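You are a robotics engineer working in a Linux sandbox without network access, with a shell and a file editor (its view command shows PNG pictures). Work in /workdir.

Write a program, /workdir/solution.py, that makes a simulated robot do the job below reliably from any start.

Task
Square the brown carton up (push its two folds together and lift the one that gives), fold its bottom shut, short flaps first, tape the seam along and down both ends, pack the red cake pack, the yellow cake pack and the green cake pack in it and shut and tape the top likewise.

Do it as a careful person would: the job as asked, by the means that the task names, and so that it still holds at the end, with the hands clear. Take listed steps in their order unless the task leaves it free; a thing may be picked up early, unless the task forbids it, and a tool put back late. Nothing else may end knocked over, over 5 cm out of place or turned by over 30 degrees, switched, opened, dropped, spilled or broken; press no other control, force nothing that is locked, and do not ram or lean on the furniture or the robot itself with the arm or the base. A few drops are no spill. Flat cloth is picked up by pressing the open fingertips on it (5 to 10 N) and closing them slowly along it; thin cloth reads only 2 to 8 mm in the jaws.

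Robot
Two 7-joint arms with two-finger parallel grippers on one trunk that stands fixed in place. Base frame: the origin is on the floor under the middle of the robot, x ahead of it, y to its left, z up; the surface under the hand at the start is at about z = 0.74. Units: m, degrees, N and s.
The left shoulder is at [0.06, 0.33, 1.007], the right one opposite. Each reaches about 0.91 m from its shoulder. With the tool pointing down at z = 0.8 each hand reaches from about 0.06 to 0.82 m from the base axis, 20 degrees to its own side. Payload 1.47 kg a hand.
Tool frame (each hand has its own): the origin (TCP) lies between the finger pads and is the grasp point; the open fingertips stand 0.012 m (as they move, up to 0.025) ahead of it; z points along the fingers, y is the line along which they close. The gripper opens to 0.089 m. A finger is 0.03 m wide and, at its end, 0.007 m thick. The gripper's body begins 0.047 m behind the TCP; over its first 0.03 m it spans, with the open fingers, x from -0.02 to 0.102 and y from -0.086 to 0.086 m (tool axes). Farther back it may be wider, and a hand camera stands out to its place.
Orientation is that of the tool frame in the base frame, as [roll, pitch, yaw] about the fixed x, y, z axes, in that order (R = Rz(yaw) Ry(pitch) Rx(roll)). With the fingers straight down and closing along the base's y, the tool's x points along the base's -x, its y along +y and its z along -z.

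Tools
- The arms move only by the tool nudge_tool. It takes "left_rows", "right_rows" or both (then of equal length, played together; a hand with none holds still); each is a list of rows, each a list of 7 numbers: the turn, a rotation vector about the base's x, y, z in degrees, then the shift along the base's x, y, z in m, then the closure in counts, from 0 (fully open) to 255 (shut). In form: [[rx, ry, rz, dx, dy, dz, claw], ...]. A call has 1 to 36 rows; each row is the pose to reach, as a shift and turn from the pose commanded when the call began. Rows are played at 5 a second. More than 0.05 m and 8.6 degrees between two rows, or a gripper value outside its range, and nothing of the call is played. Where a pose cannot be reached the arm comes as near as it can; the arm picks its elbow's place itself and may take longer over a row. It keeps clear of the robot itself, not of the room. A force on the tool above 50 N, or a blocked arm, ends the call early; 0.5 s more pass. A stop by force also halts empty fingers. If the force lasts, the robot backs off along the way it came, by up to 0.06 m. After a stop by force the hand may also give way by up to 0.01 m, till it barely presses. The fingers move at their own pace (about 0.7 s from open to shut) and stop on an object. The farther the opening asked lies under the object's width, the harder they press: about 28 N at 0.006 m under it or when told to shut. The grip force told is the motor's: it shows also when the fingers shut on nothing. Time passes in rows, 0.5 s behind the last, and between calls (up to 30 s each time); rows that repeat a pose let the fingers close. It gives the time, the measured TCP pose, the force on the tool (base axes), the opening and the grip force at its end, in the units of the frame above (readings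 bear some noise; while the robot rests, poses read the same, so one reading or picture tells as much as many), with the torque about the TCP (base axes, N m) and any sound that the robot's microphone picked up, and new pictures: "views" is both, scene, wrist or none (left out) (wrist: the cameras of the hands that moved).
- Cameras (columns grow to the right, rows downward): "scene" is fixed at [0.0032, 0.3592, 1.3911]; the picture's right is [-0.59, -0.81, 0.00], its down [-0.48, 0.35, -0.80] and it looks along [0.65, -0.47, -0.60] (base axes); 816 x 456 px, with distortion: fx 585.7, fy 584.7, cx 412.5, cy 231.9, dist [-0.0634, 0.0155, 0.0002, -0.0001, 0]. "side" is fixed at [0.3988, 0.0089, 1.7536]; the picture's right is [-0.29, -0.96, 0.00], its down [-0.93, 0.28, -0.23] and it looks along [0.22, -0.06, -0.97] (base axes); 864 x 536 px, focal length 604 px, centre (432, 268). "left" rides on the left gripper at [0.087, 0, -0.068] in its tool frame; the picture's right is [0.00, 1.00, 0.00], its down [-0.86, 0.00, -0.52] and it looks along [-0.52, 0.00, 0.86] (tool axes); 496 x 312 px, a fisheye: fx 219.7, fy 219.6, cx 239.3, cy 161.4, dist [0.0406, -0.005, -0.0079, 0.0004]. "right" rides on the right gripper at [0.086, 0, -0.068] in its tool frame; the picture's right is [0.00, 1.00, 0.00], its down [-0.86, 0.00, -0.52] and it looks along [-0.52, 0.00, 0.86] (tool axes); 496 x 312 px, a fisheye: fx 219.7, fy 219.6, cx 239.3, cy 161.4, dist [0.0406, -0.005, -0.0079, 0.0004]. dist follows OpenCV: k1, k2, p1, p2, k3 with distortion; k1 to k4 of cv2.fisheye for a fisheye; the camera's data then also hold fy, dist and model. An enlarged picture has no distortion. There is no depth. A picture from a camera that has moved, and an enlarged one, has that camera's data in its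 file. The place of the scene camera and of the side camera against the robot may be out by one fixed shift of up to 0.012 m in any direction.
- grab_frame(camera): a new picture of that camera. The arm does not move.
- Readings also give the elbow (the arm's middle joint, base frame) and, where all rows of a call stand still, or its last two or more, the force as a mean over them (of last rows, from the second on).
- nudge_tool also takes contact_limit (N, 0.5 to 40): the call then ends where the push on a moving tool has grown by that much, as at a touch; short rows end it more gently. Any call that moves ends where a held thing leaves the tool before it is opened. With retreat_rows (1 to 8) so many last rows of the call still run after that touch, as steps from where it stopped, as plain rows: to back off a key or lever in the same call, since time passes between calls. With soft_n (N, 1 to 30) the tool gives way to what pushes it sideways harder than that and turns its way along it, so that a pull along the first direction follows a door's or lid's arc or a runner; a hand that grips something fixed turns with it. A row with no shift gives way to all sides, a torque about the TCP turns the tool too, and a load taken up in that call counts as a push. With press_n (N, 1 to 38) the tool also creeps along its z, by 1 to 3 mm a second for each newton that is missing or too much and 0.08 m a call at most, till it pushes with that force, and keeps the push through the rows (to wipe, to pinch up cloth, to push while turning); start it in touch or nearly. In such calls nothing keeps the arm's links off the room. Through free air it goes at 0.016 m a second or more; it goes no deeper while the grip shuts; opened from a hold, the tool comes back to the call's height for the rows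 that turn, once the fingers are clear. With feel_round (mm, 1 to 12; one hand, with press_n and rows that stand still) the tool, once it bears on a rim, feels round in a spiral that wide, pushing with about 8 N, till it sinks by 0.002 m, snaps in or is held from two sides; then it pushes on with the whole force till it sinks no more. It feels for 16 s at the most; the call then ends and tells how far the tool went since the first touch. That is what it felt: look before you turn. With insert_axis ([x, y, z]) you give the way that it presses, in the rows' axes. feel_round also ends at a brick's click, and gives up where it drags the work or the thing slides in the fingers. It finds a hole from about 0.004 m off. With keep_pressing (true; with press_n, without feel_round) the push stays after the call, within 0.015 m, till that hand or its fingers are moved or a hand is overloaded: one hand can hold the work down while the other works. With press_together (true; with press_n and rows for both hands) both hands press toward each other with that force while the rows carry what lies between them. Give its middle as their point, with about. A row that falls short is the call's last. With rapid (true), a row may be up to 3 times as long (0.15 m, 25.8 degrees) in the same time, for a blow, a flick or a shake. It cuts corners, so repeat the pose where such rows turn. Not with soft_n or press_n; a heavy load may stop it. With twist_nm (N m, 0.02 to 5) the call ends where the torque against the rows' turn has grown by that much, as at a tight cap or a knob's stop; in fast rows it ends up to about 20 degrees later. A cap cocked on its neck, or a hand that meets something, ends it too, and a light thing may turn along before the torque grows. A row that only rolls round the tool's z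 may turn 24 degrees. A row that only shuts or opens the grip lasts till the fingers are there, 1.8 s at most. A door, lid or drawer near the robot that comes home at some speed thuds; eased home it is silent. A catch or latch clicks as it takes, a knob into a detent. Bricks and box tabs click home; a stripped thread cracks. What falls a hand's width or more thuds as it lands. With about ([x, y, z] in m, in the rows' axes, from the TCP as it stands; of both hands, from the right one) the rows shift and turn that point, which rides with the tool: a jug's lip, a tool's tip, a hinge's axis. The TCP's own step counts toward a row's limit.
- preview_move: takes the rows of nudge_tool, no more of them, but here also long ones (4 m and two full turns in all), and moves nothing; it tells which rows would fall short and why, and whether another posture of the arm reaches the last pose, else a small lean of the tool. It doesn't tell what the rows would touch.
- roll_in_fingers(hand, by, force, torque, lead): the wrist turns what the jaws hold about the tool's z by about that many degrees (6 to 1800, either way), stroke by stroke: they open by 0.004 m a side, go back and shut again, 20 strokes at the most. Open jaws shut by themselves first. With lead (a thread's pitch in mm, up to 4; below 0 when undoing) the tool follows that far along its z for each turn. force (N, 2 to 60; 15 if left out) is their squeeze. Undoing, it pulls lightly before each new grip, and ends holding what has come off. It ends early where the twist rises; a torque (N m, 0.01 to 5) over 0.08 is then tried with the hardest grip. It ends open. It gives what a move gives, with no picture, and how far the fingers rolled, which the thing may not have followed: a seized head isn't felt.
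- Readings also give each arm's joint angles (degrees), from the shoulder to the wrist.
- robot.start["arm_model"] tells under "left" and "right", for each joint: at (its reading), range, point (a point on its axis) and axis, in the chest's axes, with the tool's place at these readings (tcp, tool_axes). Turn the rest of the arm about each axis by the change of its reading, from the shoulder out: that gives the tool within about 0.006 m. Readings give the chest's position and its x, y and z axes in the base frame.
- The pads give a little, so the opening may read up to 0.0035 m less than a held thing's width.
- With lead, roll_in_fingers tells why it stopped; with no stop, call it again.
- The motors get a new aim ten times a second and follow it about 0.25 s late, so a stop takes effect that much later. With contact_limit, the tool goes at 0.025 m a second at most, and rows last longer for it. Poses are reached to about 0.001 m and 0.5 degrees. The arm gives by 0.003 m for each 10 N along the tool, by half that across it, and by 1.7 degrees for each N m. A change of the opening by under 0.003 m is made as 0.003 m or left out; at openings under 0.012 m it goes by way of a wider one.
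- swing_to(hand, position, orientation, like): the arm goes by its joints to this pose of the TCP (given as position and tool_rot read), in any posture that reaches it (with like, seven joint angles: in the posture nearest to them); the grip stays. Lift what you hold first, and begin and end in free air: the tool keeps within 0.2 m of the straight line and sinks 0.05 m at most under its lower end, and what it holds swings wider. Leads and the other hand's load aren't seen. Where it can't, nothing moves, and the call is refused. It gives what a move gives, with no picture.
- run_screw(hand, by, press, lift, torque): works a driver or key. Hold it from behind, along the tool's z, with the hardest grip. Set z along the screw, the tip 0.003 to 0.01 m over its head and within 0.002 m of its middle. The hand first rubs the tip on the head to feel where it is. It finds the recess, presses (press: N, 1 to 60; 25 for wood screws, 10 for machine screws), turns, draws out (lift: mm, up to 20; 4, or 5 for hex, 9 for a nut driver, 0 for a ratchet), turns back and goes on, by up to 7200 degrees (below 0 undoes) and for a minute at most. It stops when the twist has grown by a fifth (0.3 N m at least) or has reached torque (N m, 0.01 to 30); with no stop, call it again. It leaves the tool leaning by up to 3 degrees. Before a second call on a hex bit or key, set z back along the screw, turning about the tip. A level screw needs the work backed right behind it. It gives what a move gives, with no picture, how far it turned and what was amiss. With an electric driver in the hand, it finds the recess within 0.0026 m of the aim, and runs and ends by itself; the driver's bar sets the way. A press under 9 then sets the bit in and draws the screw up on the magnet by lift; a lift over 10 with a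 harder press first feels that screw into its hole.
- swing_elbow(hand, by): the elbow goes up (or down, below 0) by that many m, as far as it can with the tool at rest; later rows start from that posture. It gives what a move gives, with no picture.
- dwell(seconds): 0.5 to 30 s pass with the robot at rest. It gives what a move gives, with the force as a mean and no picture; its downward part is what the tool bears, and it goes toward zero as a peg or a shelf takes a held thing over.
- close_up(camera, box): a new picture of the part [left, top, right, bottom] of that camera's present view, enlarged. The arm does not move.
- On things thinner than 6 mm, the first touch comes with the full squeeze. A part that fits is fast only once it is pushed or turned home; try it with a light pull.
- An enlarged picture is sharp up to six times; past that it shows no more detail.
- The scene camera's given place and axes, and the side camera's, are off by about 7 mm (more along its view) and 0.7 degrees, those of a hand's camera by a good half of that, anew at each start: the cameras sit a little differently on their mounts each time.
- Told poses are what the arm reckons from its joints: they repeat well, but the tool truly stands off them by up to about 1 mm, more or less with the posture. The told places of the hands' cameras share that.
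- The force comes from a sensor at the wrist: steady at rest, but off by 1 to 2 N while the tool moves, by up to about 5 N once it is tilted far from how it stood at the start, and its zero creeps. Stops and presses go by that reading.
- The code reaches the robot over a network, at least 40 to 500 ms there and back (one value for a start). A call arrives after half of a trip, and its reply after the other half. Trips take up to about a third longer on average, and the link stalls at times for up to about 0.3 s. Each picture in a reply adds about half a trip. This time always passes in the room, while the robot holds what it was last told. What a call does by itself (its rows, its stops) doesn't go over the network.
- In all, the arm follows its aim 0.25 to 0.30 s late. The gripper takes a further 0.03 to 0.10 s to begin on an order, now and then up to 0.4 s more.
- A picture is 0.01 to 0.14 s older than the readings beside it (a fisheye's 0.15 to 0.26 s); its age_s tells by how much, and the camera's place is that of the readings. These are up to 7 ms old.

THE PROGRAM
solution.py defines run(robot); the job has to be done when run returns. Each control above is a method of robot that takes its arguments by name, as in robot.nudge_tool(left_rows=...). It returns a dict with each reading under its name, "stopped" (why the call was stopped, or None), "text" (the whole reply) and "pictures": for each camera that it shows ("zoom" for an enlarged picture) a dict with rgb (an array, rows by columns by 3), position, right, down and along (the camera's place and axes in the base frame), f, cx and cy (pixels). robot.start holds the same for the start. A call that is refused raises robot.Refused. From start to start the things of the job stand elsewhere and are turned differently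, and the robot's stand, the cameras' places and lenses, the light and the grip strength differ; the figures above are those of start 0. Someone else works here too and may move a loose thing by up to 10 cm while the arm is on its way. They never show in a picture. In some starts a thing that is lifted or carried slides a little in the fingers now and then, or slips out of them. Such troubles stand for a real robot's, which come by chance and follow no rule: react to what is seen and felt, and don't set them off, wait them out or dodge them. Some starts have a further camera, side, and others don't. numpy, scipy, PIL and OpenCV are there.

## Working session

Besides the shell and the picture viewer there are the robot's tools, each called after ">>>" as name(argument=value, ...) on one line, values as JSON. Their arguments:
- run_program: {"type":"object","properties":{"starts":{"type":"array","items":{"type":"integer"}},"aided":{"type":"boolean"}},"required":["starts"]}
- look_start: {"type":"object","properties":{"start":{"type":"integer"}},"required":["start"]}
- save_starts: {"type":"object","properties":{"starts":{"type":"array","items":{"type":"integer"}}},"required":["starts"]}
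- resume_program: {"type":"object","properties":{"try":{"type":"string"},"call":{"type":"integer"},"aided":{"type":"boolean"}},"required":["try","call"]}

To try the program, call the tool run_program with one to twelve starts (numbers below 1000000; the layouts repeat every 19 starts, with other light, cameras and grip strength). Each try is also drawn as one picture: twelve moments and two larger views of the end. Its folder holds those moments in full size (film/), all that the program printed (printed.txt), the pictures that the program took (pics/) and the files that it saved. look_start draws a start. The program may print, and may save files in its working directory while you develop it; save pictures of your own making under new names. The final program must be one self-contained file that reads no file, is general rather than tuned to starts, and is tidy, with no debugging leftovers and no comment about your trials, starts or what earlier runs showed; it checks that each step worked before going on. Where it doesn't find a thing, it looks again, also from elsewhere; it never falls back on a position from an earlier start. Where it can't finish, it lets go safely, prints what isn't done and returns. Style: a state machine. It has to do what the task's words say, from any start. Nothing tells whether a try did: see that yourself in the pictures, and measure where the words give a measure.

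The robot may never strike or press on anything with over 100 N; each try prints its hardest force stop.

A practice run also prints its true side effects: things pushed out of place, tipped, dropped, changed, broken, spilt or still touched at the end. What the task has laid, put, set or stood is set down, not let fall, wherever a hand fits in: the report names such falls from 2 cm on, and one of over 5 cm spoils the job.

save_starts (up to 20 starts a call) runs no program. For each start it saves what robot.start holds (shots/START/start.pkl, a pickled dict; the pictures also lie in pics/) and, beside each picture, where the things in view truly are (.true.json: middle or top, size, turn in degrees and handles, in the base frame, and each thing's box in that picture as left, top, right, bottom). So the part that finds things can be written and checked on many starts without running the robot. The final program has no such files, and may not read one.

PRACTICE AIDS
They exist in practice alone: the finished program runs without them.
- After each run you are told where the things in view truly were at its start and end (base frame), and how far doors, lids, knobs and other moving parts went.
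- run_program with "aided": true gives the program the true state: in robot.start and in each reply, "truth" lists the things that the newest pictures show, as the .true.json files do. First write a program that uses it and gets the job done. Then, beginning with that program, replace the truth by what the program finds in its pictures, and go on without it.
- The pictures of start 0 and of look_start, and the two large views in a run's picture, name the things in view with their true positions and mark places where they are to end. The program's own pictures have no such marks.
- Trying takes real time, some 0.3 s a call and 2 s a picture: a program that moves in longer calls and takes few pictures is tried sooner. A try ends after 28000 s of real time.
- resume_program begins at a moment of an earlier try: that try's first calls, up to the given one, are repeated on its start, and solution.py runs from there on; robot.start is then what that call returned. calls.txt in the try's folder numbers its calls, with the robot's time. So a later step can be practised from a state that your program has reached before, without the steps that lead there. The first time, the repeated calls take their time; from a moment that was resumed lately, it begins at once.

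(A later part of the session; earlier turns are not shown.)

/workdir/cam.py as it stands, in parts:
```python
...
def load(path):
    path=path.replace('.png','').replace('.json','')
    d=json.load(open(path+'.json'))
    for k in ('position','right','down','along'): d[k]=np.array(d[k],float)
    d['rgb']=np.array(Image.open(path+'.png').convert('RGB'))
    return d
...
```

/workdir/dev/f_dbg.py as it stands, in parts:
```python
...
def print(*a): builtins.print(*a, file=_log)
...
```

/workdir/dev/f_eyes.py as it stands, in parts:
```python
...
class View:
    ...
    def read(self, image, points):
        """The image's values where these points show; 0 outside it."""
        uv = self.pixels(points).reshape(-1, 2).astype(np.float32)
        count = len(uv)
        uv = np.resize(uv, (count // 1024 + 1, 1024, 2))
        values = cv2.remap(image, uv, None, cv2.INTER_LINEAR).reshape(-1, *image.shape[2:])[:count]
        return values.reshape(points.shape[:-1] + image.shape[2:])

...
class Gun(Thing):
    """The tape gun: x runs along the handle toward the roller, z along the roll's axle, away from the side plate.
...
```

```bash
cd /workdir && cp solution_064.py solution.py && cp -r dev dev_bak_071
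cat > ptr.sh <<'E'
#!/bin/bash
for d in runs/$1_start*; do echo "#### ${d#*start}"; grep -E "^(DROP|[a-z_]+:|letting|Not done|The carton|BUG|Trace|== (push_pack|[a-z_]*_gun|[a-z]*_pack ))" $d/log.txt | grep -v "== \(find\|take\|return\)" | sed -E 's/== ([a-z]*)_[a-z]* call ([0-9]*).*/\1\2/; s/^Not done.*/GAVEUP/; s/^The carton.*/DONE/; s/ pack at / @/; s/; the commanded.*//; s/ +/ /g' | grep -v "let go$\|^$" | cut -c1-80 | uniq -c | sed -E 's/^ *1 //; s/^ *([0-9]+) /\1x /' | tr '\n' '|' | sed 's/|DROP/\n DROP/g'; echo; done
E
chmod +x ptr.sh; ./ptr.sh 071 | cut -c1-330
```

```text
#### 266
DROP red @0.32 [0.568 0.141 0.966]
 DROP red @0.81 [ 0.57 -0.047 0.989]|6x find_pack: the red pack is not to be seen|GAVEUP|
#### 267
DROP red @0.53 [0.612 0.12 0.941]
 DROP red @0.77 [ 0.585 -0.053 0.987]|6x find_pack: the red pack is not to be seen|GAVEUP|
#### 268
DROP red @0.41 [0.494 0.077 0.904]|push460
 DROP yellow @0.7 [0.498 0.003 1.012]|2x check_packs: the yellow pack is not to be seen|push707|pack: the fingers do not go down round the yellow pack|pack: stopped (left hand): the force on the tool passed its limit at 107 N (the |pack: the left hand did not meet what it was to press on|2x pack: the yellow pack is not to be see
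#### 269
return_gun: stopped (right hand): the held thing left the tool|fetch305
 DROP red @0.64 [0.569 0.05 1.027]|push709
 DROP yellow @0.57 [ 0.521 -0.108 1.002]|push827
 DROP green @0.26 [0.684 0.076 0.898]
 DROP green @0.76 [ 0.6 -0.086 0.993]|6x find_pack: the green pack is not to be seen|GAVEUP|
#### 270
DROP red @0.34 [0.572 0.239 0.907]|pack: the red pack is not where it was|4x pack: the red pack stands higher than it seemed|GAVEUP|
#### 271
DROP red @0.49 [0.638 0.039 0.982]|push496
 DROP yellow @0.29 [0.515 0.127 0.875]|push592|2x pack: stopped in row 5 (left hand): the held thing left the tool
 DROP green @0.24 [0.552 0.103 0.902]
 DROP green @0.84 [ 0.502 -0.079 0.997]|6x find_pack: the green pack is not to be seen|GAVEUP|
#### 272
DROP red @0.69 [ 0.539 -0.063 1.014]|4x find_pack: the red pack is not to be seen|push547|push_pack: the fingers do not go down beside the red pack|push578|push_pack: the fingers do not go down beside the red pack|push605|push_pack: the fingers do not go down beside the red pack
 DROP yellow @0.64 [ 0.658 -0.004 1.012]
 DROP yellow @0.98 [ 0.541 -0.107 0.982]|push753|push_pack: the fingers do not go down beside the yellow pack|push786|push_pack: the fingers do not go down beside the yellow pack|push820|push_pack: the fingers do not go down beside the yellow pack
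 DROP green @0.57 [0.636 0.048 0.984]|3x pack: the green pack does not come to rest on the floor|pack: the fingers do not go down round the green pack|pack: the green pack does not come to rest on the floor|GAVEUP|
#### 273
DROP red @0.28 [0.561 0.155 0.897]|push463
 DROP yellow @0.4 [0.582 0.1 1.003]|push589
 DROP green @0.37 [0.722 0.139 0.876]
 DROP green @0.89 [ 0.597 -0.105 0.987]|6x find_pack: the green pack is not to be seen|GAVEUP|
#### 274
DROP red @0.21 [0.484 0.14 0.849]|push517
 DROP yellow @0.49 [0.644 0.176 0.837]
 DROP yellow @0.96 [ 0.511 -0.098 0.983]|push630
 DROP green @0.55 [0.68 0.001 0.957]
 DROP tape gun at 0.94 [ 0.624 -0.427 0.966]
 DROP tape gun at 0.62 [ 0.691 -0.427 1.169]|fetch1046|DONE|
#### 275
DROP red @0.51 [0.548 0.058 0.973]|push486
 DROP yellow @0.47 [0.575 0.024 0.952]|push586
 DROP green @0.64 [ 0.548 -0.044 0.995]
 DROP green @0.8 [ 0.575 -0.092 1.008]|6x find_pack: the green pack is not to be seen|GAVEUP|
#### 276
DROP red @0.51 [0.558 0.043 0.983]|push580
 DROP yellow @0.58 [ 0.511 -0.024 0.993]|find_pack: the yellow pack is not to be seen|pack: the yellow pack stands higher than it seemed|pack: the yellow pack is not where it was|3x pack: the yellow pack stands higher than it seemed|GAVEUP|
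#### 277
DROP red @0.55 [0.551 0.142 0.918]|push558
 DROP yellow @0.43 [0.526 0.156 0.878]
 DROP yellow @0.73 [0.535 0.038 0.999]|push742|push_pack: the fingers do not go down beside the yellow pack|push785|push_pack: the fingers do not go down beside the yellow pack|push825|push_pack: the fingers do not go down beside the yellow pack
 DROP green @0.32 [0.519 0.021 0.993]|5x pack: the green pack does not come to rest on the floor|GAVEUP|
```

```bash
cd /workdir && cat > lp.sh <<'E'
#!/bin/bash
# lp.sh RUN_startN colour from-regex [lines]
awk "/$3/{f=1} f" runs/$1/log.txt | sed -E 's/ +/ /g' | grep -v "swing\|plan " | sed -E "s/ true (\[[0-9, ]*\]).*($2\[[^]]*\][-0-9\/.]*).*/ TRUE \1 \2/; s/ true (\[[0-9, ]*\]).*/ TRUE \1 -/; s/; the commanded.*//; s/the force on the tool changed by as much as was asked/touch/" | grep -v "w0.088" | cut -c1-150 | head -${4:-60}
E
chmod +x lp.sh; ./lp.sh 071_start268 yellow "push_pack call 707" 130 | grep -v "fit Carton" | tail -105 | head -75
```

```text
 [720] nudge t=1384 L[ 0.481 -0.194 0.792] F[-0.9 1.6 0.6] w0.0000 g22 stopped=stopped in row 5 (left hand): touch
 [721] nudge t=1388 L[ 0.474 -0.17 0.982] F[ 0.4 0.4 -0.3] w0.0000 g23 R[ 0.504 -0.328 0.825] F[-0.2 -0.5 -0.6] w0.0595 g0 
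== check_packs call 721 t=1388 cpu=454
 TRUE [729, 730] yellow[0.54, 0.003, 0.807]-177/90
 fit Gun[ 0.603 -0.459][-17.232 0. 0. 0. ] q0.81/47
 fit red[ 0.5 -0.23 15.797] q0.91/59
== pack call 730 t=1398 cpu=461
 TRUE [733] yellow[0.54, 0.003, 0.807]-177/90
 fit Gun[ 0.602 -0.468][-9.942 0. 0. 0. ] q0.58/54
 fit yellow[ 0.548 -0.043 96.557] q0.47/46
 TRUE [741] yellow[0.54, 0.003, 0.807]-177/90
 fit green[ 0.766 0.276 -182.032] q0.84/38
 fit Gun[ 0.602 -0.459][-17.687 0. 0. 0. ] q0.70/62
 fit yellow[ 0.618 0.012 188.823] q0.64/51
 [742] nudge t=1431 L[ 0.386 -0.025 1.067] F[0.2 0.2 0.1] w0.0809 g0 
 TRUE [748] yellow[0.54, 0.003, 0.807]-177/90
 fit yellow[ 0.507 0.009 199.993] q0.47/25
 [749] nudge t=1442 L[0.619 0.012 0.815] F[0.1 0.2 0.1] w0.0804 g0 
 [750] nudge t=1445 L[0.619 0.011 0.782] F[ 0.4 0.1 -0.3] w0.0804 g0 stopped=stopped in row 7 (left hand): touch
pack: the fingers do not go down round the yellow pack
== recover call 750 t=1445 cpu=473
 [751] nudge t=1447 L[0.623 0.013 0.898] F[ 0. -0.2 0.2] w0.0809 g0 left hand out of reach, approached as far as the arm can=row 11 (row 11: the arm i
== take_stock call 751 t=1447 cpu=473
 TRUE [758, 759] yellow[0.54, 0.003, 0.807]97/90
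 fit yellow[ 0.579 0.011 201.512] q0.76/45
 fit green[ 0.764 0.276 -181.394] q0.86/38
 fit Gun[ 0.602 -0.46 ][-18.132 0. 0. 0. ] q0.90/56
== straighten call 759 t=1456 cpu=486
 [760] nudge t=1473 L[ 0.407 -0.113 1.068] F[ 0.1 0.3 -0.1] w0.0595 g0 
 [768] nudge t=1486 R[ 0.482 -0.243 1.068] F[-0.1 0.3 -0.5] w0.0595 g0 
 TRUE [773, 774] yellow[0.54, 0.003, 0.807]97/90
 [775] nudge t=1494 L[ 0.45 -0.014 0.804] F[-0.1 0.4 -0.2] w0.0595 g0 R[ 0.506 -0.295 0.806] F[-0.7 -0.5 -0.3] w0.0595 g0 
 [776] nudge t=1495 L[ 0.455 -0.024 0.804] F[-1.1 8.4 1.4] w0.0600 g1 R[ 0.504 -0.284 0.806] F[-0.4 -7.8 -1.5] w0.0600 g2 
 [777] nudge t=1498 L[ 0.399 -0.092 0.811] F[-1.5 8.7 -0.5] w0.0600 g2 R[ 0.5 -0.335 0.815] F[ 1.3 -8.4 -3. ] w0.0605 g2 
 [778] nudge t=1500 L[ 0.4 -0.092 0.803] F[-1.4 7.9 2.2] w0.0595 g1 R[ 0.5 -0.336 0.806] F[ 1. -9.1 -0.5] w0.0581 g2 
 [779] nudge t=1501 L[ 0.391 -0.082 0.803] F[ 0. 0.4 -0.2] w0.0593 g0 R[ 0.505 -0.345 0.805] F[-0.7 -0.5 -0.3] w0.0605 g0 
 [780] nudge t=1503 L[ 0.376 -0.052 0.814] F[0.1 0. 0.2] w0.0593 g0 R[ 0.519 -0.375 0.816] F[-0.4 -0.5 -0.4] w0.0605 g0 
== take_stock call 780 t=1503 cpu=491
 TRUE [791, 792] yellow[0.542, 0.001, 0.807]114/90
 fit yellow[ 0.596 0.179 258.846] q0.56/27
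 fit Gun[ 0.652 -0.492][92.847 0. 0. 0. ] q0.61/28
== spread_flaps call 792 t=1517 cpu=503
 TRUE [796, 797] yellow[0.542, 0.001, 0.807]114/90
== check_packs call 797 t=1532 cpu=508
 TRUE [801, 802] yellow[0.542, 0.001, 0.807]114/90
 fit Gun[ 0.602 -0.461][-18.813 0. 0. 0. ] q0.78/31
 fit red[ 0.485 -0.282 26.015] q0.90/62
== pack call 802 t=1542 cpu=514
 TRUE [805] yellow[0.542, 0.001, 0.807]114/90
 fit Gun[ 0.604 -0.473][-1.553 0. 0. 0. ] q0.71/60
 fit yellow[ 0.522 -0.038 249.161] q0.43/46
 TRUE [812] yellow[0.542, 0.001, 0.807]114/90
 fit green[ 0.766 0.276 -182.321] q0.81/38
 fit yellow[ 0.601 0. 179.836] q0.52/53
 TRUE [819] yellow[0.542, 0.001, 0.807]114/90
 fit green[ 0.767 0.278 -182.36 ] q0.90/37
 fit Gun[ 0.6 -0.468][-10.126 0. 0. 0. ] q0.69/49
 fit yellow[ 0.535 -0.046 266.802] q0.55/51
 [820] nudge t=1585 L[0.541 0.23 1.129] F[-0.1 0. -0.1] w0.0187 g0 
pack: stopped (left hand): the force on the tool passed its limit at 107 N (the readings are from after the stop)
== recover call 822 t=1588 cpu=527
 [823] nudge t=1590 L[0.553 0.004 1. ] F[ 0. 0.2 -0.3] w0.0187 g0 
== take_stock call 823 t=1590 cpu=527
 TRUE [828, 829] yellow[0.543, 0.001, 0.807]114/90
 fit yellow[ 0.584 0.12 253.713] q0.61/33
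== straighten call 829 t=1596 cpu=537
 [830] nudge t=1610 R[ 0.454 -0.298 1.068] F[ 0. 0.6 -0.4] w0.0588 g0 
 [833] nudge t=1614 L[ 0.455 -0.077 1.048] F[-0.1 0.3 0.2] w0.0595 g0 
 TRUE [840, 841] yellow[0.543, 0.001, 0.807]114/90
 [842] nudge t=1625 L[ 0.396 -0.08 0.803] F[-0.2 0.4 -0.1] w0.0595 g0 R[ 0.505 -0.345 0.805] F[-0.3 -0.2 -0.2] w0.0588 g0 
 [843] nudge t=1627 L[ 0.404 -0.089 0.803] F[-1.9 8.3 1.9] w0.0595 g1 R[ 0.5 -0.335 0.806] F[ 1.4 -8.8 -2.4] w0.0595 g2 
 [844] nudge t=1629 L[ 0.444 -0.057 0.81 ] F[-1.1 7.5 -0.4] w0.0600 g2 R[ 0.514 -0.311 0.814] F[ 0.4 -7.8 -2.8] w0.0595 g1 
 [845] nudge t=1631 L[ 0.443 -0.057 0.803] F[-1.1 8. 1.6] w0.0600 g2 R[ 0.515 -0.311 0.806] F[ 0.5 -7.2 0.3] w0.0595 g1 
 [846] nudge t=1632 L[ 0.436 -0.046 0.803] F[-0.2 0.3 -0.3] w0.0593 g0 R[ 0.519 -0.322 0.805] F[-0.4 -0.1 -0.3] w0.0588 g0 
 [847] nudge t=1633 L[ 0.426 -0.015 0.814] F[ 0.2 -0.1 0. ] w0.0593 g0 R[ 0.529 -0.353 0.816] F[-0.5 -0.1 -0.1] w0.0588 g0 
```

```bash
cd /workdir && for r in 056_start20 057_start46 057_start50 060_start62 060_start75 071_start271; do echo "## $r"; grep -B5 -E "^pack: .*(left the)" runs/$r/log.txt | grep -E "\[[0-9]+\]|^pack" | grep -v "true\|fit" | sed -E 's/ +/ /g; s/; the commanded.*//' | cut -c1-170; done
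```

```text
## 056_start20
 [498] nudge t=921 L[0.702 0.073 0.815] F[-0.6 1.7 0.2] w0.0800 g0 
 [499] nudge t=923 L[0.701 0.073 0.775] F[-0.3 1.6 0.2] w0.0800 g0 
 [500] nudge t=925 L[0.702 0.072 0.775] F[-0.3 1.6 0.2] w0.0520 g0 
 [501] nudge t=926 L[0.702 0.073 0.825] F[-0.8 2. -0.1] w0.0520 g0 
pack: the green pack has left the jaws
## 057_start46
 [538] nudge t=908 L[0.452 0.192 0.775] F[-0.1 -0.2 0.2] w0.0800 g0 
 [539] nudge t=909 L[0.452 0.192 0.775] F[-0.2 -0.6 0.4] w0.0548 g7 
 [540] nudge t=911 L[0.452 0.191 0.825] F[-0.3 -0.5 -2.2] w0.0548 g7 
 [542] swing t=915 L[0.525 0.115 0.916] F[ 0.8 -1.9 3.7] w0.0525 g1 stopped=stopped (left hand): the held thing left the tool
 [542] swing left [109. 38. -80. 136. 20. 43. 84.] -> [ 91. 38. -73. 93. 11. 71. 70.] 2.2s gaps 0.032 0.255 GOT [ 99. 37. -76. 112. 14. 58. 77.]
pack: stopped (left hand): the held thing left the tool
## 057_start50
 [395] nudge t=642 L[0.411 0.178 0.815] F[-0.9 0.1 0.5] w0.0803 g0 
 [396] nudge t=644 L[0.411 0.178 0.775] F[-0.7 0.2 0.7] w0.0803 g0 
 [397] nudge t=646 L[0.411 0.178 0.775] F[-0.5 0.2 0.7] w0.0515 g0 
 [398] nudge t=647 L[0.411 0.179 0.825] F[-0.7 0.6 0. ] w0.0515 g0 
pack: the red pack has left the jaws
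## 060_start62
 [1006] nudge t=1801 R[0.355 0.25 0.815] F[ 0.1 0.1 -0.1] w0.0809 g0 
 [1007] nudge t=1804 R[0.355 0.249 0.775] F[ 0.5 0.4 -0.4] w0.0809 g0 
 [1008] nudge t=1806 R[0.355 0.25 0.775] F[ 0.5 0.3 -0.2] w0.0544 g10 
 [1009] nudge t=1807 R[0.355 0.25 0.826] F[ 0.1 0.4 -0.3] w0.0520 g0 stopped=stopped in row 5 (right hand): the held thing left the tool
pack: stopped in row 5 (right hand): the held thing left the tool
## 060_start75
 [576] nudge t=963 L[0.705 0.212 0.814] F[ 0.6 -0.7 -1.6] w0.0796 g0 
 [577] nudge t=966 L[0.706 0.212 0.775] F[ 0.5 -0.9 -1.5] w0.0796 g0 
 [578] nudge t=967 L[0.706 0.212 0.775] F[ 0.7 -0.7 -1.6] w0.0515 g0 
 [579] nudge t=969 L[0.705 0.212 0.825] F[ 0.5 -0.6 -1.5] w0.0515 g0 
pack: the green pack has left the jaws
## 071_start271
 [630] nudge t=1273 L[0.658 0.269 0.815] F[-0.2 -1.8 -0.3] w0.0796 g0 
 [631] nudge t=1275 L[0.658 0.269 0.775] F[-0.2 -1.7 -0.3] w0.0796 g0 
 [632] nudge t=1277 L[0.658 0.269 0.775] F[-0.4 -1.7 0.3] w0.0554 g9 
 [633] nudge t=1279 L[0.658 0.269 0.825] F[-0.4 -1.6 -0.6] w0.0515 g0 stopped=stopped in row 5 (left hand): the held thing left the tool
pack: stopped in row 5 (left hand): the held thing left the tool
 [668] nudge t=1352 L[0.638 0.261 0.815] F[-0.4 -0.9 -0.7] w0.0803 g0 
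 [669] nudge t=1354 L[0.637 0.261 0.775] F[-0.3 -1. -0.8] w0.0803 g0 
 [670] nudge t=1356 L[0.637 0.261 0.776] F[-0.2 -1.9 0. ] w0.0554 g8 
 [671] nudge t=1358 L[0.638 0.261 0.825] F[-0.3 -1.1 -1. ] w0.0523 g0 stopped=stopped in row 5 (left hand): the held thing left the tool
pack: stopped in row 5 (left hand): the held thing left the tool
```

```bash
cd /workdir
sed -n 1,149p dev/f_eyes.py; sed -n 411,445p dev/f_eyes.py; cat dev/g18.py | head -40
```

```text
# ---------------------------------------------------------------------------------------------- eyes

class Camera:
    """What is learnt about a hand's camera: how it sits on its mount, and how it shows the table's colour."""
    spread = np.array([0.007] * 3 + [0.004] * 3)

    def __init__(self):
        self.numbers = np.zeros(6)
        self.table_tint = np.array([-0.32, -0.13])


class View:
    """A fisheye picture, its colours sorted into kinds, and the part of it that the robot does not hide."""

    def __init__(self, picture, camera, balls):
        self.camera, self.picture = camera, picture
        self.told_axes = np.column_stack([picture['right'], picture['down'], picture['along']])
        self.focal = np.array([picture['f'], picture['fy']])
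        self.middle = np.array([picture['cx'], picture['cy']])
        self.rgb = picture['rgb'].astype(np.float32)
        self.free = self.unhidden(balls)
        self.kinds = self.sort_colours()

    def pose(self):
        twist, shift = np.split(self.camera.numbers, 2)
        axes = self.told_axes @ Rotation.from_rotvec(twist).as_matrix()
        return self.picture['position'] + self.told_axes @ shift, axes

    def bend(self, angle):
        return angle * np.polyval([*self.picture['dist'][::-1], 1], angle * angle)

    def pixels(self, points):
        origin, axes = self.pose()
        d = (points - origin) @ axes
        off = np.hypot(d[..., 0], d[..., 1]) + 1e-12
        angle = np.minimum(np.arctan2(off, d[..., 2]), 1.4)
        return d[..., :2] * (self.bend(angle) / off)[..., None] * self.focal + self.middle

    def read(self, image, points):
        """The image's values where these points show; 0 outside it."""
        uv = self.pixels(points).reshape(-1, 2).astype(np.float32)
        count = len(uv)
        uv = np.resize(uv, (count // 1024 + 1, 1024, 2))
        values = cv2.remap(image, uv, None, cv2.INTER_LINEAR).reshape(-1, *image.shape[2:])[:count]
        return values.reshape(points.shape[:-1] + image.shape[2:])

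    def unhidden(self, balls):
        rows, columns = self.rgb.shape[:2]
        pixels = np.stack(np.meshgrid(np.arange(0.5, columns, 2), np.arange(0.5, rows, 2)), -1)
        grid = (pixels - self.middle) / self.focal
        off = np.linalg.norm(grid, axis=-1, keepdims=True) + 1e-9
        angles = np.linspace(0, 1.4, 100)
        angle = np.interp(off, self.bend(angles), angles)
        origin, axes = self.pose()
        rays = np.concatenate([grid / off * np.sin(angle), np.cos(angle)], -1) @ axes.T
        free = angle[..., 0] < 1.06
        for *centre, radius in balls:
            to = centre - origin
            if to @ to > (radius + 0.012) ** 2:
                free &= rays @ to < np.sqrt(to @ to - (radius + 0.006) ** 2)
        free = cv2.resize(free.astype(np.float32), (columns, rows), interpolation=cv2.INTER_NEAREST)
        free[:2] = free[-2:] = free[:, :2] = free[:, -2:] = 0
        return free

    def sort_colours(self):
        """Maps from 0 to 1, from red and blue against green, taken relative to the table top."""
        smooth = cv2.GaussianBlur(self.rgb, (0, 0), 0.8) + 8
        tint = np.log(smooth[..., [0, 2]] / smooth[..., 1:2])
        for reach in (0.17, 0.08):
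            top = (np.abs(tint - self.camera.table_tint).max(-1) < reach) & (smooth[..., 1] > 45) & (self.free > 0)
            if top.mean() > 0.04:
                self.camera.table_tint = np.median(tint[top], axis=0)
        red, blue = np.moveaxis(tint - self.camera.table_tint, -1, 0)

        def above(value, low, high):
            return np.clip((value - low) / (high - low), 0, 1).astype(np.float32)

        def around(at_red, at_blue, wide_red, wide_blue):
            return 1 - above(np.hypot((red - at_red) / wide_red, (blue - at_blue) / wide_blue), 0.6, 1.4)

        lit = above(smooth.max(-1), 22, 34)
        table, card = around(0.02, 0, 0.17, 0.10) * lit, around(0.48, -0.17, 0.20, 0.15) * lit
        warm = above(red, 0.2, 0.36) * above(-blue, 0, 0.1)
        return {'table': table, 'card': card, 'carton': warm * (1 - above(red - blue, 1.5, 1.8)) * lit,
                'tape': above(red, 0.5, 0.6) * above(-blue, 0.3, 0.45),
                'pack': (1 - table) * (1 - card),
                'white': around(0.32, 0.08, 0.15, 0.13) * above(smooth[..., 1], 60, 90),
                'blue': above(blue - red / 2, 0.15, 0.35) * above(blue, 0.1, 0.25) * lit,
                'red': above(red + blue / 2, 0.55, 0.8),
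                'yellow': above(-blue - red, 0, 0.2) * above(red, 0.2, 0.35),
                'green': above(-blue - red / 2, 0.08, 0.22) * (1 - above(red, 0.1, 0.25))}

    def shows_tape(self, points, across):
        """Whether the carton is more orange at these points than beside them, or else shines there."""
        def colour(offset):
            spots = points[:, None] + offset * np.array([-1.25, -1, -0.75, 0.75, 1, 1.25])[:, None] * across
            return np.log(np.median(self.read(self.rgb, spots), axis=1) + 8)

        red, _, blue = (colour(0.012) - colour(0.046)).T
        return (red - blue > 0.15) | (blue > 0.17)

    def grain(self, sights):
        """The size of a pixel at the ends of these lines of sight, but no finer than the models are."""
        return np.maximum(np.linalg.norm(sights, axis=1) / self.focal[0], 0.0012)

    def edges(self, kind, points, outward, reach):
        """How far outward from each point that kind of colour ends, whether it does, and whether it could show."""
        steps = np.arange(-reach - 4, reach + 5)
        pixel = self.grain(points - self.pose()[0])
        lines = points[:, None] + steps[:, None] * (outward * pixel[:, None])[:, None]
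        colour, free = self.read(self.kinds[kind], lines), self.read(self.free, lines) > 0.99
        windows = np.lib.stride_tricks.sliding_window_view
        drop = windows(colour, 9, 1) @ np.array([1, 2, 2, 1, 0, -1, -2, -2, -1]) / 6 * windows(free, 9, 1).all(-1)
        best = (drop * (1 - 0.3 * np.abs(steps[4:-4]) / reach)).argmax(1)
        each = np.arange(len(points))
        rgb = windows(self.read(self.rgb, lines), 7, 1)[each, best + 1]
        inner, outer = rgb[..., 0], rgb[..., -1]
        share = np.einsum('nck,nc->nk', rgb[..., 1:-1] - outer[..., None], inner - outer)
        share = np.clip(share / (((inner - outer) ** 2).sum(1, keepdims=True) + 1e-6), 0, 1)
        place = best - reach - 2.5 + share.sum(1)
        return place * pixel, drop[each, best] > 0.35, free[:, reach:reach + 9].all(1)


class Plan:
    """Views laid together as maps from above."""
    CELL = 0.005
    XS, YS = np.arange(0.1, 1.25, CELL), np.arange(-0.95, 0.75, CELL)

    def __init__(self, views):
        self.views, self.maps = views, {}

    def map(self, kind, height):
        """How much each place at this height shows in that kind of colour; a fifth where no view shows it."""
        if (kind, height) not in self.maps:
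            points = np.stack(np.broadcast_arrays(self.XS[:, None], self.YS, TABLE + height), -1)
            sums = sum(v.read(np.dstack([v.kinds[kind] * v.free, v.free]), points) for v in self.views)
            self.maps[kind, height] = (sums[..., 0] + 0.01) / (sums[..., 1] + 0.05)
        return self.maps[kind, height]

    def table(self):
        """The outline of the table top."""
        top = cv2.morphologyEx((self.map('table', 0) > 0.6).astype(np.uint8), cv2.MORPH_OPEN, np.ones((5, 5)))
        _, labels, stats, _ = cv2.connectedComponentsWithStats(top)
        rows, columns = np.nonzero(top * (stats[labels, cv2.CC_STAT_AREA] > 0.03 * top.sum()))
        return cv2.convexHull(np.column_stack([self.XS[rows], self.YS[columns]]).astype(np.float32))[:, 0].astype(float)

    def candidates(self, thing, table, reach, count=3):
        """Places and yaws on the table, within reach of where the thing was, at which its pattern fits best."""
        places = np.stack(np.broadcast_arrays(self.XS[:, None], self.YS), -1)
    def guesses(self, views, count=8):
        """Poses of any kind near to here that have the handle where all views show blue, and the roll in its place."""
        def share(kind, points):
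            sums = sum(v.read(np.dstack([v.kinds[kind] * v.free, v.free]), points) for v in views)
            return sums[..., 0] / np.maximum(sums[..., 1], 2)

        grid = np.mgrid[-0.45:0.45:0.008, -0.45:0.45:0.008, 0.012:0.3:0.008].reshape(3, -1).T
        grid += [*self.numbers[:2], TABLE]
        blue, chance = grid[share('blue', grid) > 0.6], np.random.default_rng(0)
        if not len(blue):
            return []
        ends = chance.choice(blue, (2, 40000))
        tail, head = ends[:, np.argsort(np.abs(np.linalg.norm(ends[1] - ends[0], axis=1) - 0.09))[:6000]]
        line = head - tail
        angles = np.column_stack([bearing(line.T), -bearing([np.hypot(*line.T[:2]), line[:, 2]]),
                                  45 * chance.integers(8, size=len(line))])
        turns = Rotation.from_euler('ZYX', angles, degrees=True).as_matrix()

        def at(points):
            return tail[:, None] + (np.array(points) - self.HANDLE + 0.052 * X) @ turns.transpose(0, 2, 1)

        ring = at([self.ROLL + 0.043 * heading(a) for a in range(-20, 201, 44)])
        scores = (2 * share('blue', at([self.HANDLE + s * X for s in np.linspace(-0.055, 0.045, 6)])).mean(1)
                  - 0.5 * share('blue', at([self.HANDLE - 0.072 * X]))[:, 0] + share('tape', ring).mean(1)
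                  + 0.3 * share('pack', at([self.ROLLER]))[:, 0])
        scores -= 30 * shortfall(ring[..., 2].min(1), TABLE - 0.005)
        middles, found = at([self.ROLL * Z])[:, 0], []
        for _ in range(count):
            k = scores.argmax()
            found.append(Gun(*middles[k, :2], *angles[k], middles[k, 2] - TABLE - self.ROLL[2]))
            alike = np.abs(wrap(angles - angles[k])).max(1) < 30
            scores[alike & (np.linalg.norm(middles - middles[k], axis=1) < 0.05)] = -1
        return found


"""g18.py RUN.. : plan the topple for every on-edge sighting in these runs"""
exec(open('/workdir/dev/drylib.py').read())
import glob,os,re
for R in [a for a in sys.argv[1:] if a[0]!='-']:
  for d in sorted(glob.glob(f'/workdir/runs/{R}_start*')):
    S=[]
    with open(d+'/dump.pkl','rb') as f:
        while True:
            try: x=pickle.load(f)
            except EOFError: break
            if x['kind']=='state': S.append(x)
    seen=[]
    for a,b in zip(S,S[1:]):
        if a['state']=='find_gun' and b['state'] in('fetch_gun','topple_gun'):
            g=np.array(b['job'][0]['gun'][2]['numbers'])
            if abs(sin(g[4]))<.7 or any(np.abs(g[:2]-s[:2]).max()<.015 for s in seen): continue
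            seen.append(g)
            r,j,state=snap(os.path.basename(d),b['n'],b['state']);t0=time.time()
            _s=j.seize;got=[]
            def seize(hand,thing,way,claw): got.append((hand,way.option,way.margins));_s(hand,thing,way,claw)
            j.seize=seize
            try: nxt=j.topple_gun()
            except Trouble as e: nxt=str(e)
            print(os.path.basename(d),b['n'],g.round(2),nxt,*got,'cpu %.0f'%(time.time()-t0),flush=True)
```

```bash
cd /workdir && cat dev/drylib.py | cut -c1-220 && cat > dev/k0.py <<'E'
"""library: the pack drops of a stress run, with their views"""
exec(open('/workdir/dev/drylib.py').read())
import glob,os,re,json
from PIL import Image
def records(d):
    out=[]
    with open(d+'/dump.pkl','rb') as f:
        while True:
            try: out.append(pickle.load(f))
            except EOFError: return out
E
ls runs/071_start266/pics | head -5; ls runs/071_start266/pics | wc -l; cat dev/falls.py | head -30 | cut -c1-200; python3 - <<'E'
import pickle
f=open('/workdir/runs/071_start266/dump.pkl','rb');last=None
while True:
    try: r=pickle.load(f)
    except Exception: break
    if r['kind']=='views': last=r
print(last['n'],last['truth'].get('red cake pack'))
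E
```

```text
import pickle,sys,time,traceback
for f in ('f_head','f_eyes','f_arm','f_hands','f_job'): exec(compile(open(f'/workdir/dev/{f}.py').read(),f,'exec'))
exec(open('/workdir/dev/explain.py').read())
np.set_printoptions(precision=2,suppress=True,linewidth=170)
V='-v' in sys.argv;X_='-x' in sys.argv;UNTIL=([a[2:] for a in sys.argv if a.startswith('-u')]+['done'])[0]
class Fake:
    class Refused(Exception): pass
    def __init__(s,i):
        s.start=pickle.load(open(f'/workdir/shots/{i}/start.pkl','rb'));s.arms={h:Arm(s.start,h) for h in HANDS}
        s.q={h:np.array(s.start[h+'_joint angles']) for h in HANDS};s.t=0;s.err=0
    def reply(s):
        r={'stopped':None}
        for h in HANDS:
            (p,),(R,),_,_=s.arms[h].forward(s.q[h])
            r.update({h+'_position':p,h+'_tool_rot':Rotation.from_matrix(R).as_euler('xyz',degrees=True),h+'_joint angles':s.q[h],h+'_force':[0,0,0],h+'_width':.05,h+'_finger_force':0})
        return r
    def dwell(s,seconds): s.t+=seconds;return s.reply()
    def swing_to(s,hand,position,like,orientation): s.t+=1.5+np.abs(s.q[hand]-like).max()/90;s.q[hand]=np.array(like);return s.reply()
    def nudge_tool(s,contact_limit=None,**k):
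        for n,rows in k.items():
            h=n[:-5];(p,),(R,),_,_=s.arms[h].forward(s.q[h])
            if contact_limit: rows=rows[:max(1,len(rows)*11//20)]
            for r in rows[2::3]+rows[-1:]:
                (s.q[h],),(e,)=s.arms[h].solve(p+r[3:6],Rotation.from_rotvec(r[:3],degrees=True).as_matrix()@R,s.q[h],10);s.err=max(s.err,e)
        s.t+=len(rows)/5+.6;r=s.reply()
        if contact_limit: r['stopped']='row %d force as was asked'%len(rows)
        return r
def require(c,m,k=Trouble):
    if not c and k is NoWay: raise k(m)
Hands.press=lambda s,h,d,f,z,*a:0.004
_move=Hands.move
def move(s,speed,touch=None,**w):
    caller=sys._getframe(1).f_code.co_name
    return _move(s,speed,None if caller in ("drag","put_back") else touch,**w)
Hands.move=move
Job.views=lambda s,*h:[]
def sight(s,views,t,*a):
    t.quality,t.seen=1,99;return t
Job.sight=sight;Job.confirm=lambda s,*a:None;Job.feel=lambda s:setattr(s.held,'tool',s.hands.pose(s.held.hand));Job.gripping=lambda s:True;View.shows_tape=None
def check_tape(s):
    s.ends_taped=1+s.carton.other_end_shut;return 'done' if s.carton.other_end_shut else 'turn_over'
Job.check_tape=check_tape
_expect=Job.expect
Job.expect=lambda s,f,g:_expect(s,[-30 if a==-24 else a for a in f],g)
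_plans=Hands.plans;_plan=Hands.plan;_pair=Hands.pair;notes=[];last={}
def plans(s,hand,options,make,*a,**k):
    tag=f'{hand[0]}:{getattr(make,"func",make).__qualname__.replace("Job.","").replace(".<locals>","")}';options=list(options);last[hand]=tag
    W=_plans(s,hand,options,make,*a,**k)
    if not W or W[0].margins.min()<.25:
        notes.append(tag+(' %s%.1f'%('cjre'[W[0].margins.argmin()],W[0].margins.min()) if W else ' NONE'))
        if X_: print('    ',tag);explain(s,hand,options,make,*a,**k,top=1 if W else 3)
    return W
def show(h,w):
    if V and 'watch' not in last[h]: print('    ',last[h],w.option,w.margins,w.postures[0].round(0))
def plan(s,hand,*a,**k):
    w=_plan(s,hand,*a,**k);show(hand,w);return w
def pair(a,b):
    c=_pair(a,b);g=ball_gap(np.vstack(c['left'].balls),np.vstack(c['right'].balls)).min()
    for h in c: show(h,c[h])
    m=min(g/.03,*(w.margins.min() for w in c.values()))
    if V: print('     gap %.3f'%g)
    if m<.25: notes.append('pair %s %.1f'%(last['left'],m))
    return c
Hands.plans=plans;Hands.plan=plan;Hands.pair=staticmethod(pair)
_swing=Hands.swing
L=pickle.load(open('/workdir/v/layouts.pkl','rb'))
def setup(i):
    r=Fake(i);j=Job(r);W,table=L[i];j.table=table.reshape(-1,2).astype(float);notes.clear();j.hands.table=j.table
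    for t,v in zip([j.carton,*j.packs,j.gun,j.leaflet],W.values()): t.numbers[:len(v)]=v
    return r,j
def swing(s,h,q,*a):
    q0=s.joints(h);d=np.abs(q-q0).max()
    if '-s' in sys.argv: print('        swing',h,q0.round(0),q.round(0),'%.0f'%d)
    s.robot.swung=getattr(s.robot,'swung',0)+d;_swing(s,h,q,*a)
Hands.swing=swing
_d=open('/workdir/dev/f_dbg.py').read();exec(_d[_d.index('def plain'):_d.index('class Spy')]);exec(_d[_d.index('def tell'):_d.index('def snapshot')])
sys.path.insert(0,'/workdir');from go import load
def snap(run,n,state=None):
    d=[x for x in load(run) if x['kind']=='state' and x['n']==n and state in (None,x['state'])][-1]
    r=Fake(0);r.start.update(d['model']);r.arms={h:Arm(r.start,h) for h in HANDS};j=Job(r)
    j.__dict__.update(unplain(d['job'][0]));j.hands.__dict__.update(unplain(d['job'][1]));j.hands.table=j.table
    same={t.name:t for t in (j.carton,j.gun,*j.packs)}
    if j.held: j.held.thing=same[j.held.thing.name]
    if j.slipped: j.slipped=same[j.slipped.name]
    for h in HANDS:
        if 'joints' in d: r.q[h]=d['joints'][h]
        else: r.q[h]=j.hands.plan(h,[()],lambda:[j.hands.aim[h]],[j.SLAB],seeds=80).postures[0]
    j.hands.reading=r.reply();notes.clear()
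    return r,j,d['state']
000_left.json
000_left.png
000_right.json
000_right.png
000_scene.json
242
"""falls.py RUN : every find_gun outcome in a run's logs (pose as fitted, what was done next)"""
import sys,glob,os,numpy as np
sys.path.insert(0,'/workdir')
from go import load
for d in sorted(glob.glob(f'/workdir/runs/{sys.argv[1]}_start*')):
    S=[x for x in load(os.path.basename(d)+'/../'+os.path.basename(d)) if x['kind']=='state'] if 0 else None
    import pickle
    S=[]
    with open(d+'/dump.pkl','rb') as f:
        while True:
            try: x=pickle.load(f)
            except EOFError: break
            if x['kind']=='state': S.append(x)
    out=[];last=None
    for a,b in zip(S,S[1:]):
        if a['state']=='find_gun' and b['state']!='recover':
            g=b['job'][0]['gun'][2]['numbers'];h=b['job'][0]['home']
            t=f"{b['state'][:2]}{b['n']}({g[0]:.2f},{g[1]:.2f} y{g[2]:.0f} p{g[3]:.0f} r{(g[4]+135)%360-135:.0f})" if b['state']!='take_stock' else f"OK{np.hypot(*(g[:2]-h[1][:2]))*1000:.0f}\n   "
            out.append(t)
    print(os.path.basename(d)[9:],' '.join(out if len(out)<22 else out[:4]+['...']+out[-12:]).rstrip())
{'left': 599, 'right': 600} {'name': 'red cake pack', 'centre': [0.471, -0.112, 0.81], 'size': [0.135, 0.056, 0.038], 'yaw': 45.0, 'tilt': 138, 'foot_top_z': [0.747, 0.873]}
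```

```bash
cd /workdir && grep -n "pics/" dev/g*.py dev/v*.py ver.py | head -4 | cut -c1-260; ls runs/071_start266/pics | tail -4; grep -c grab_frame runs/071_start266/calls.txt
```

```text
dev/g13.py:13:        p=cam.load(f'/workdir/runs/061_start78/pics/{n}_left');tool=tool_of(p);pitch=round(np.degrees(np.arccos(-tool.R[2,2])))
dev/vw.py:9:    d=glob.glob(f'/workdir/runs/{run}*')[0];files=[f for f in sorted(glob.glob(d+'/pics/*.png'),key=lambda f:int(os.path.basename(f).split('_')[0])) if not os.path.basename(f).startswith('000')]
ver.py:13:    cv2.putText(im,f.split('start')[1].replace('/pics/',' ')[:-4],(3,12),0,.4,(255,255,0),1);return im
ver.py:15:    F=sorted(glob.glob(f'runs/{run}_start{s}/pics/*.png'),key=lambda f:int(os.path.basename(f).split('_')[0]))
654_left.json
654_left.png
655_right.json
655_right.png
117
```

```bash
cd /workdir && cat dev/vw.py | cut -c1-260; cat cam.py | head -20 | cut -c1-200
```

```text
"""offline access to the views of a run: V(run) -> list of dicts with .views (View objects), job state"""
import pickle,sys,time,json,glob,os
for f in ('f_head','f_eyes','f_arm','f_hands','f_job'): exec(compile(open(f'/workdir/dev/{f}.py').read(),f,'exec'))
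_d=open('/workdir/dev/f_dbg.py').read();exec(_d[_d.index('def plain'):_d.index('class Spy')]);exec(_d[_d.index('def tell'):_d.index('def snapshot')])
sys.path.insert(0,'/workdir');from go import load
np.set_printoptions(precision=3,suppress=True,linewidth=170)
_p=open('/workdir/dev/p0.py').read();exec(_p[_p.index('def draw'):])
def shots(run):
    d=glob.glob(f'/workdir/runs/{run}*')[0];files=[f for f in sorted(glob.glob(d+'/pics/*.png'),key=lambda f:int(os.path.basename(f).split('_')[0])) if not os.path.basename(f).startswith('000')]
    out=[];state=None;files=files[-sum(len(x['pictures']) for x in load(run) if x['kind']=='views'):]
    for x in load(run):
        if x['kind']=='state': state=x['state'];continue
        x['state']=state;x['files']={h:files.pop(0) for h in x['pictures']};out.append(x)
    return out
def opened(x):
    J=unplain(x['job'][0]);V=[View({**p,'rgb':cv2.imread(x['files'][h])[...,::-1].copy()},J['cameras'][h],x['balls']) for h,p in x['pictures'].items()]
    return J,V
def at(run,n): return opened([x for x in shots(run) if n in x['n'].values()][0])
import numpy as np, json, cv2, pickle
from PIL import Image, ImageDraw
def load(path):
    path=path.replace('.png','').replace('.json','')
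    d=json.load(open(path+'.json'))
    for k in ('position','right','down','along'): d[k]=np.array(d[k],float)
    d['rgb']=np.array(Image.open(path+'.png').convert('RGB'))
    return d
def project(pic,P):
    P=np.asarray(P,float); d=P-pic['position']
    x,y,z=d@pic['right'],d@pic['down'],d@pic['along']
    k=pic.get('dist')
    if pic.get('model')=='fisheye':
        r=np.hypot(x,y)+1e-12;t=np.arctan2(r,z);t2=t*t
        s=t*(1+t2*(k[0]+t2*(k[1]+t2*(k[2]+t2*k[3]))))/r;u,v=x*s,y*s
    else:
        z=np.where(z>1e-3,z,np.nan);u,v=x/z,y/z
        if k is not None:
            r2=u*u+v*v;s=1+r2*(k[0]+r2*(k[1]+r2*k[4]))
            u,v=u*s+2*k[2]*u*v+k[3]*(r2+2*u*u),v*s+k[2]*(r2+2*v*v)+2*k[3]*u*v
```

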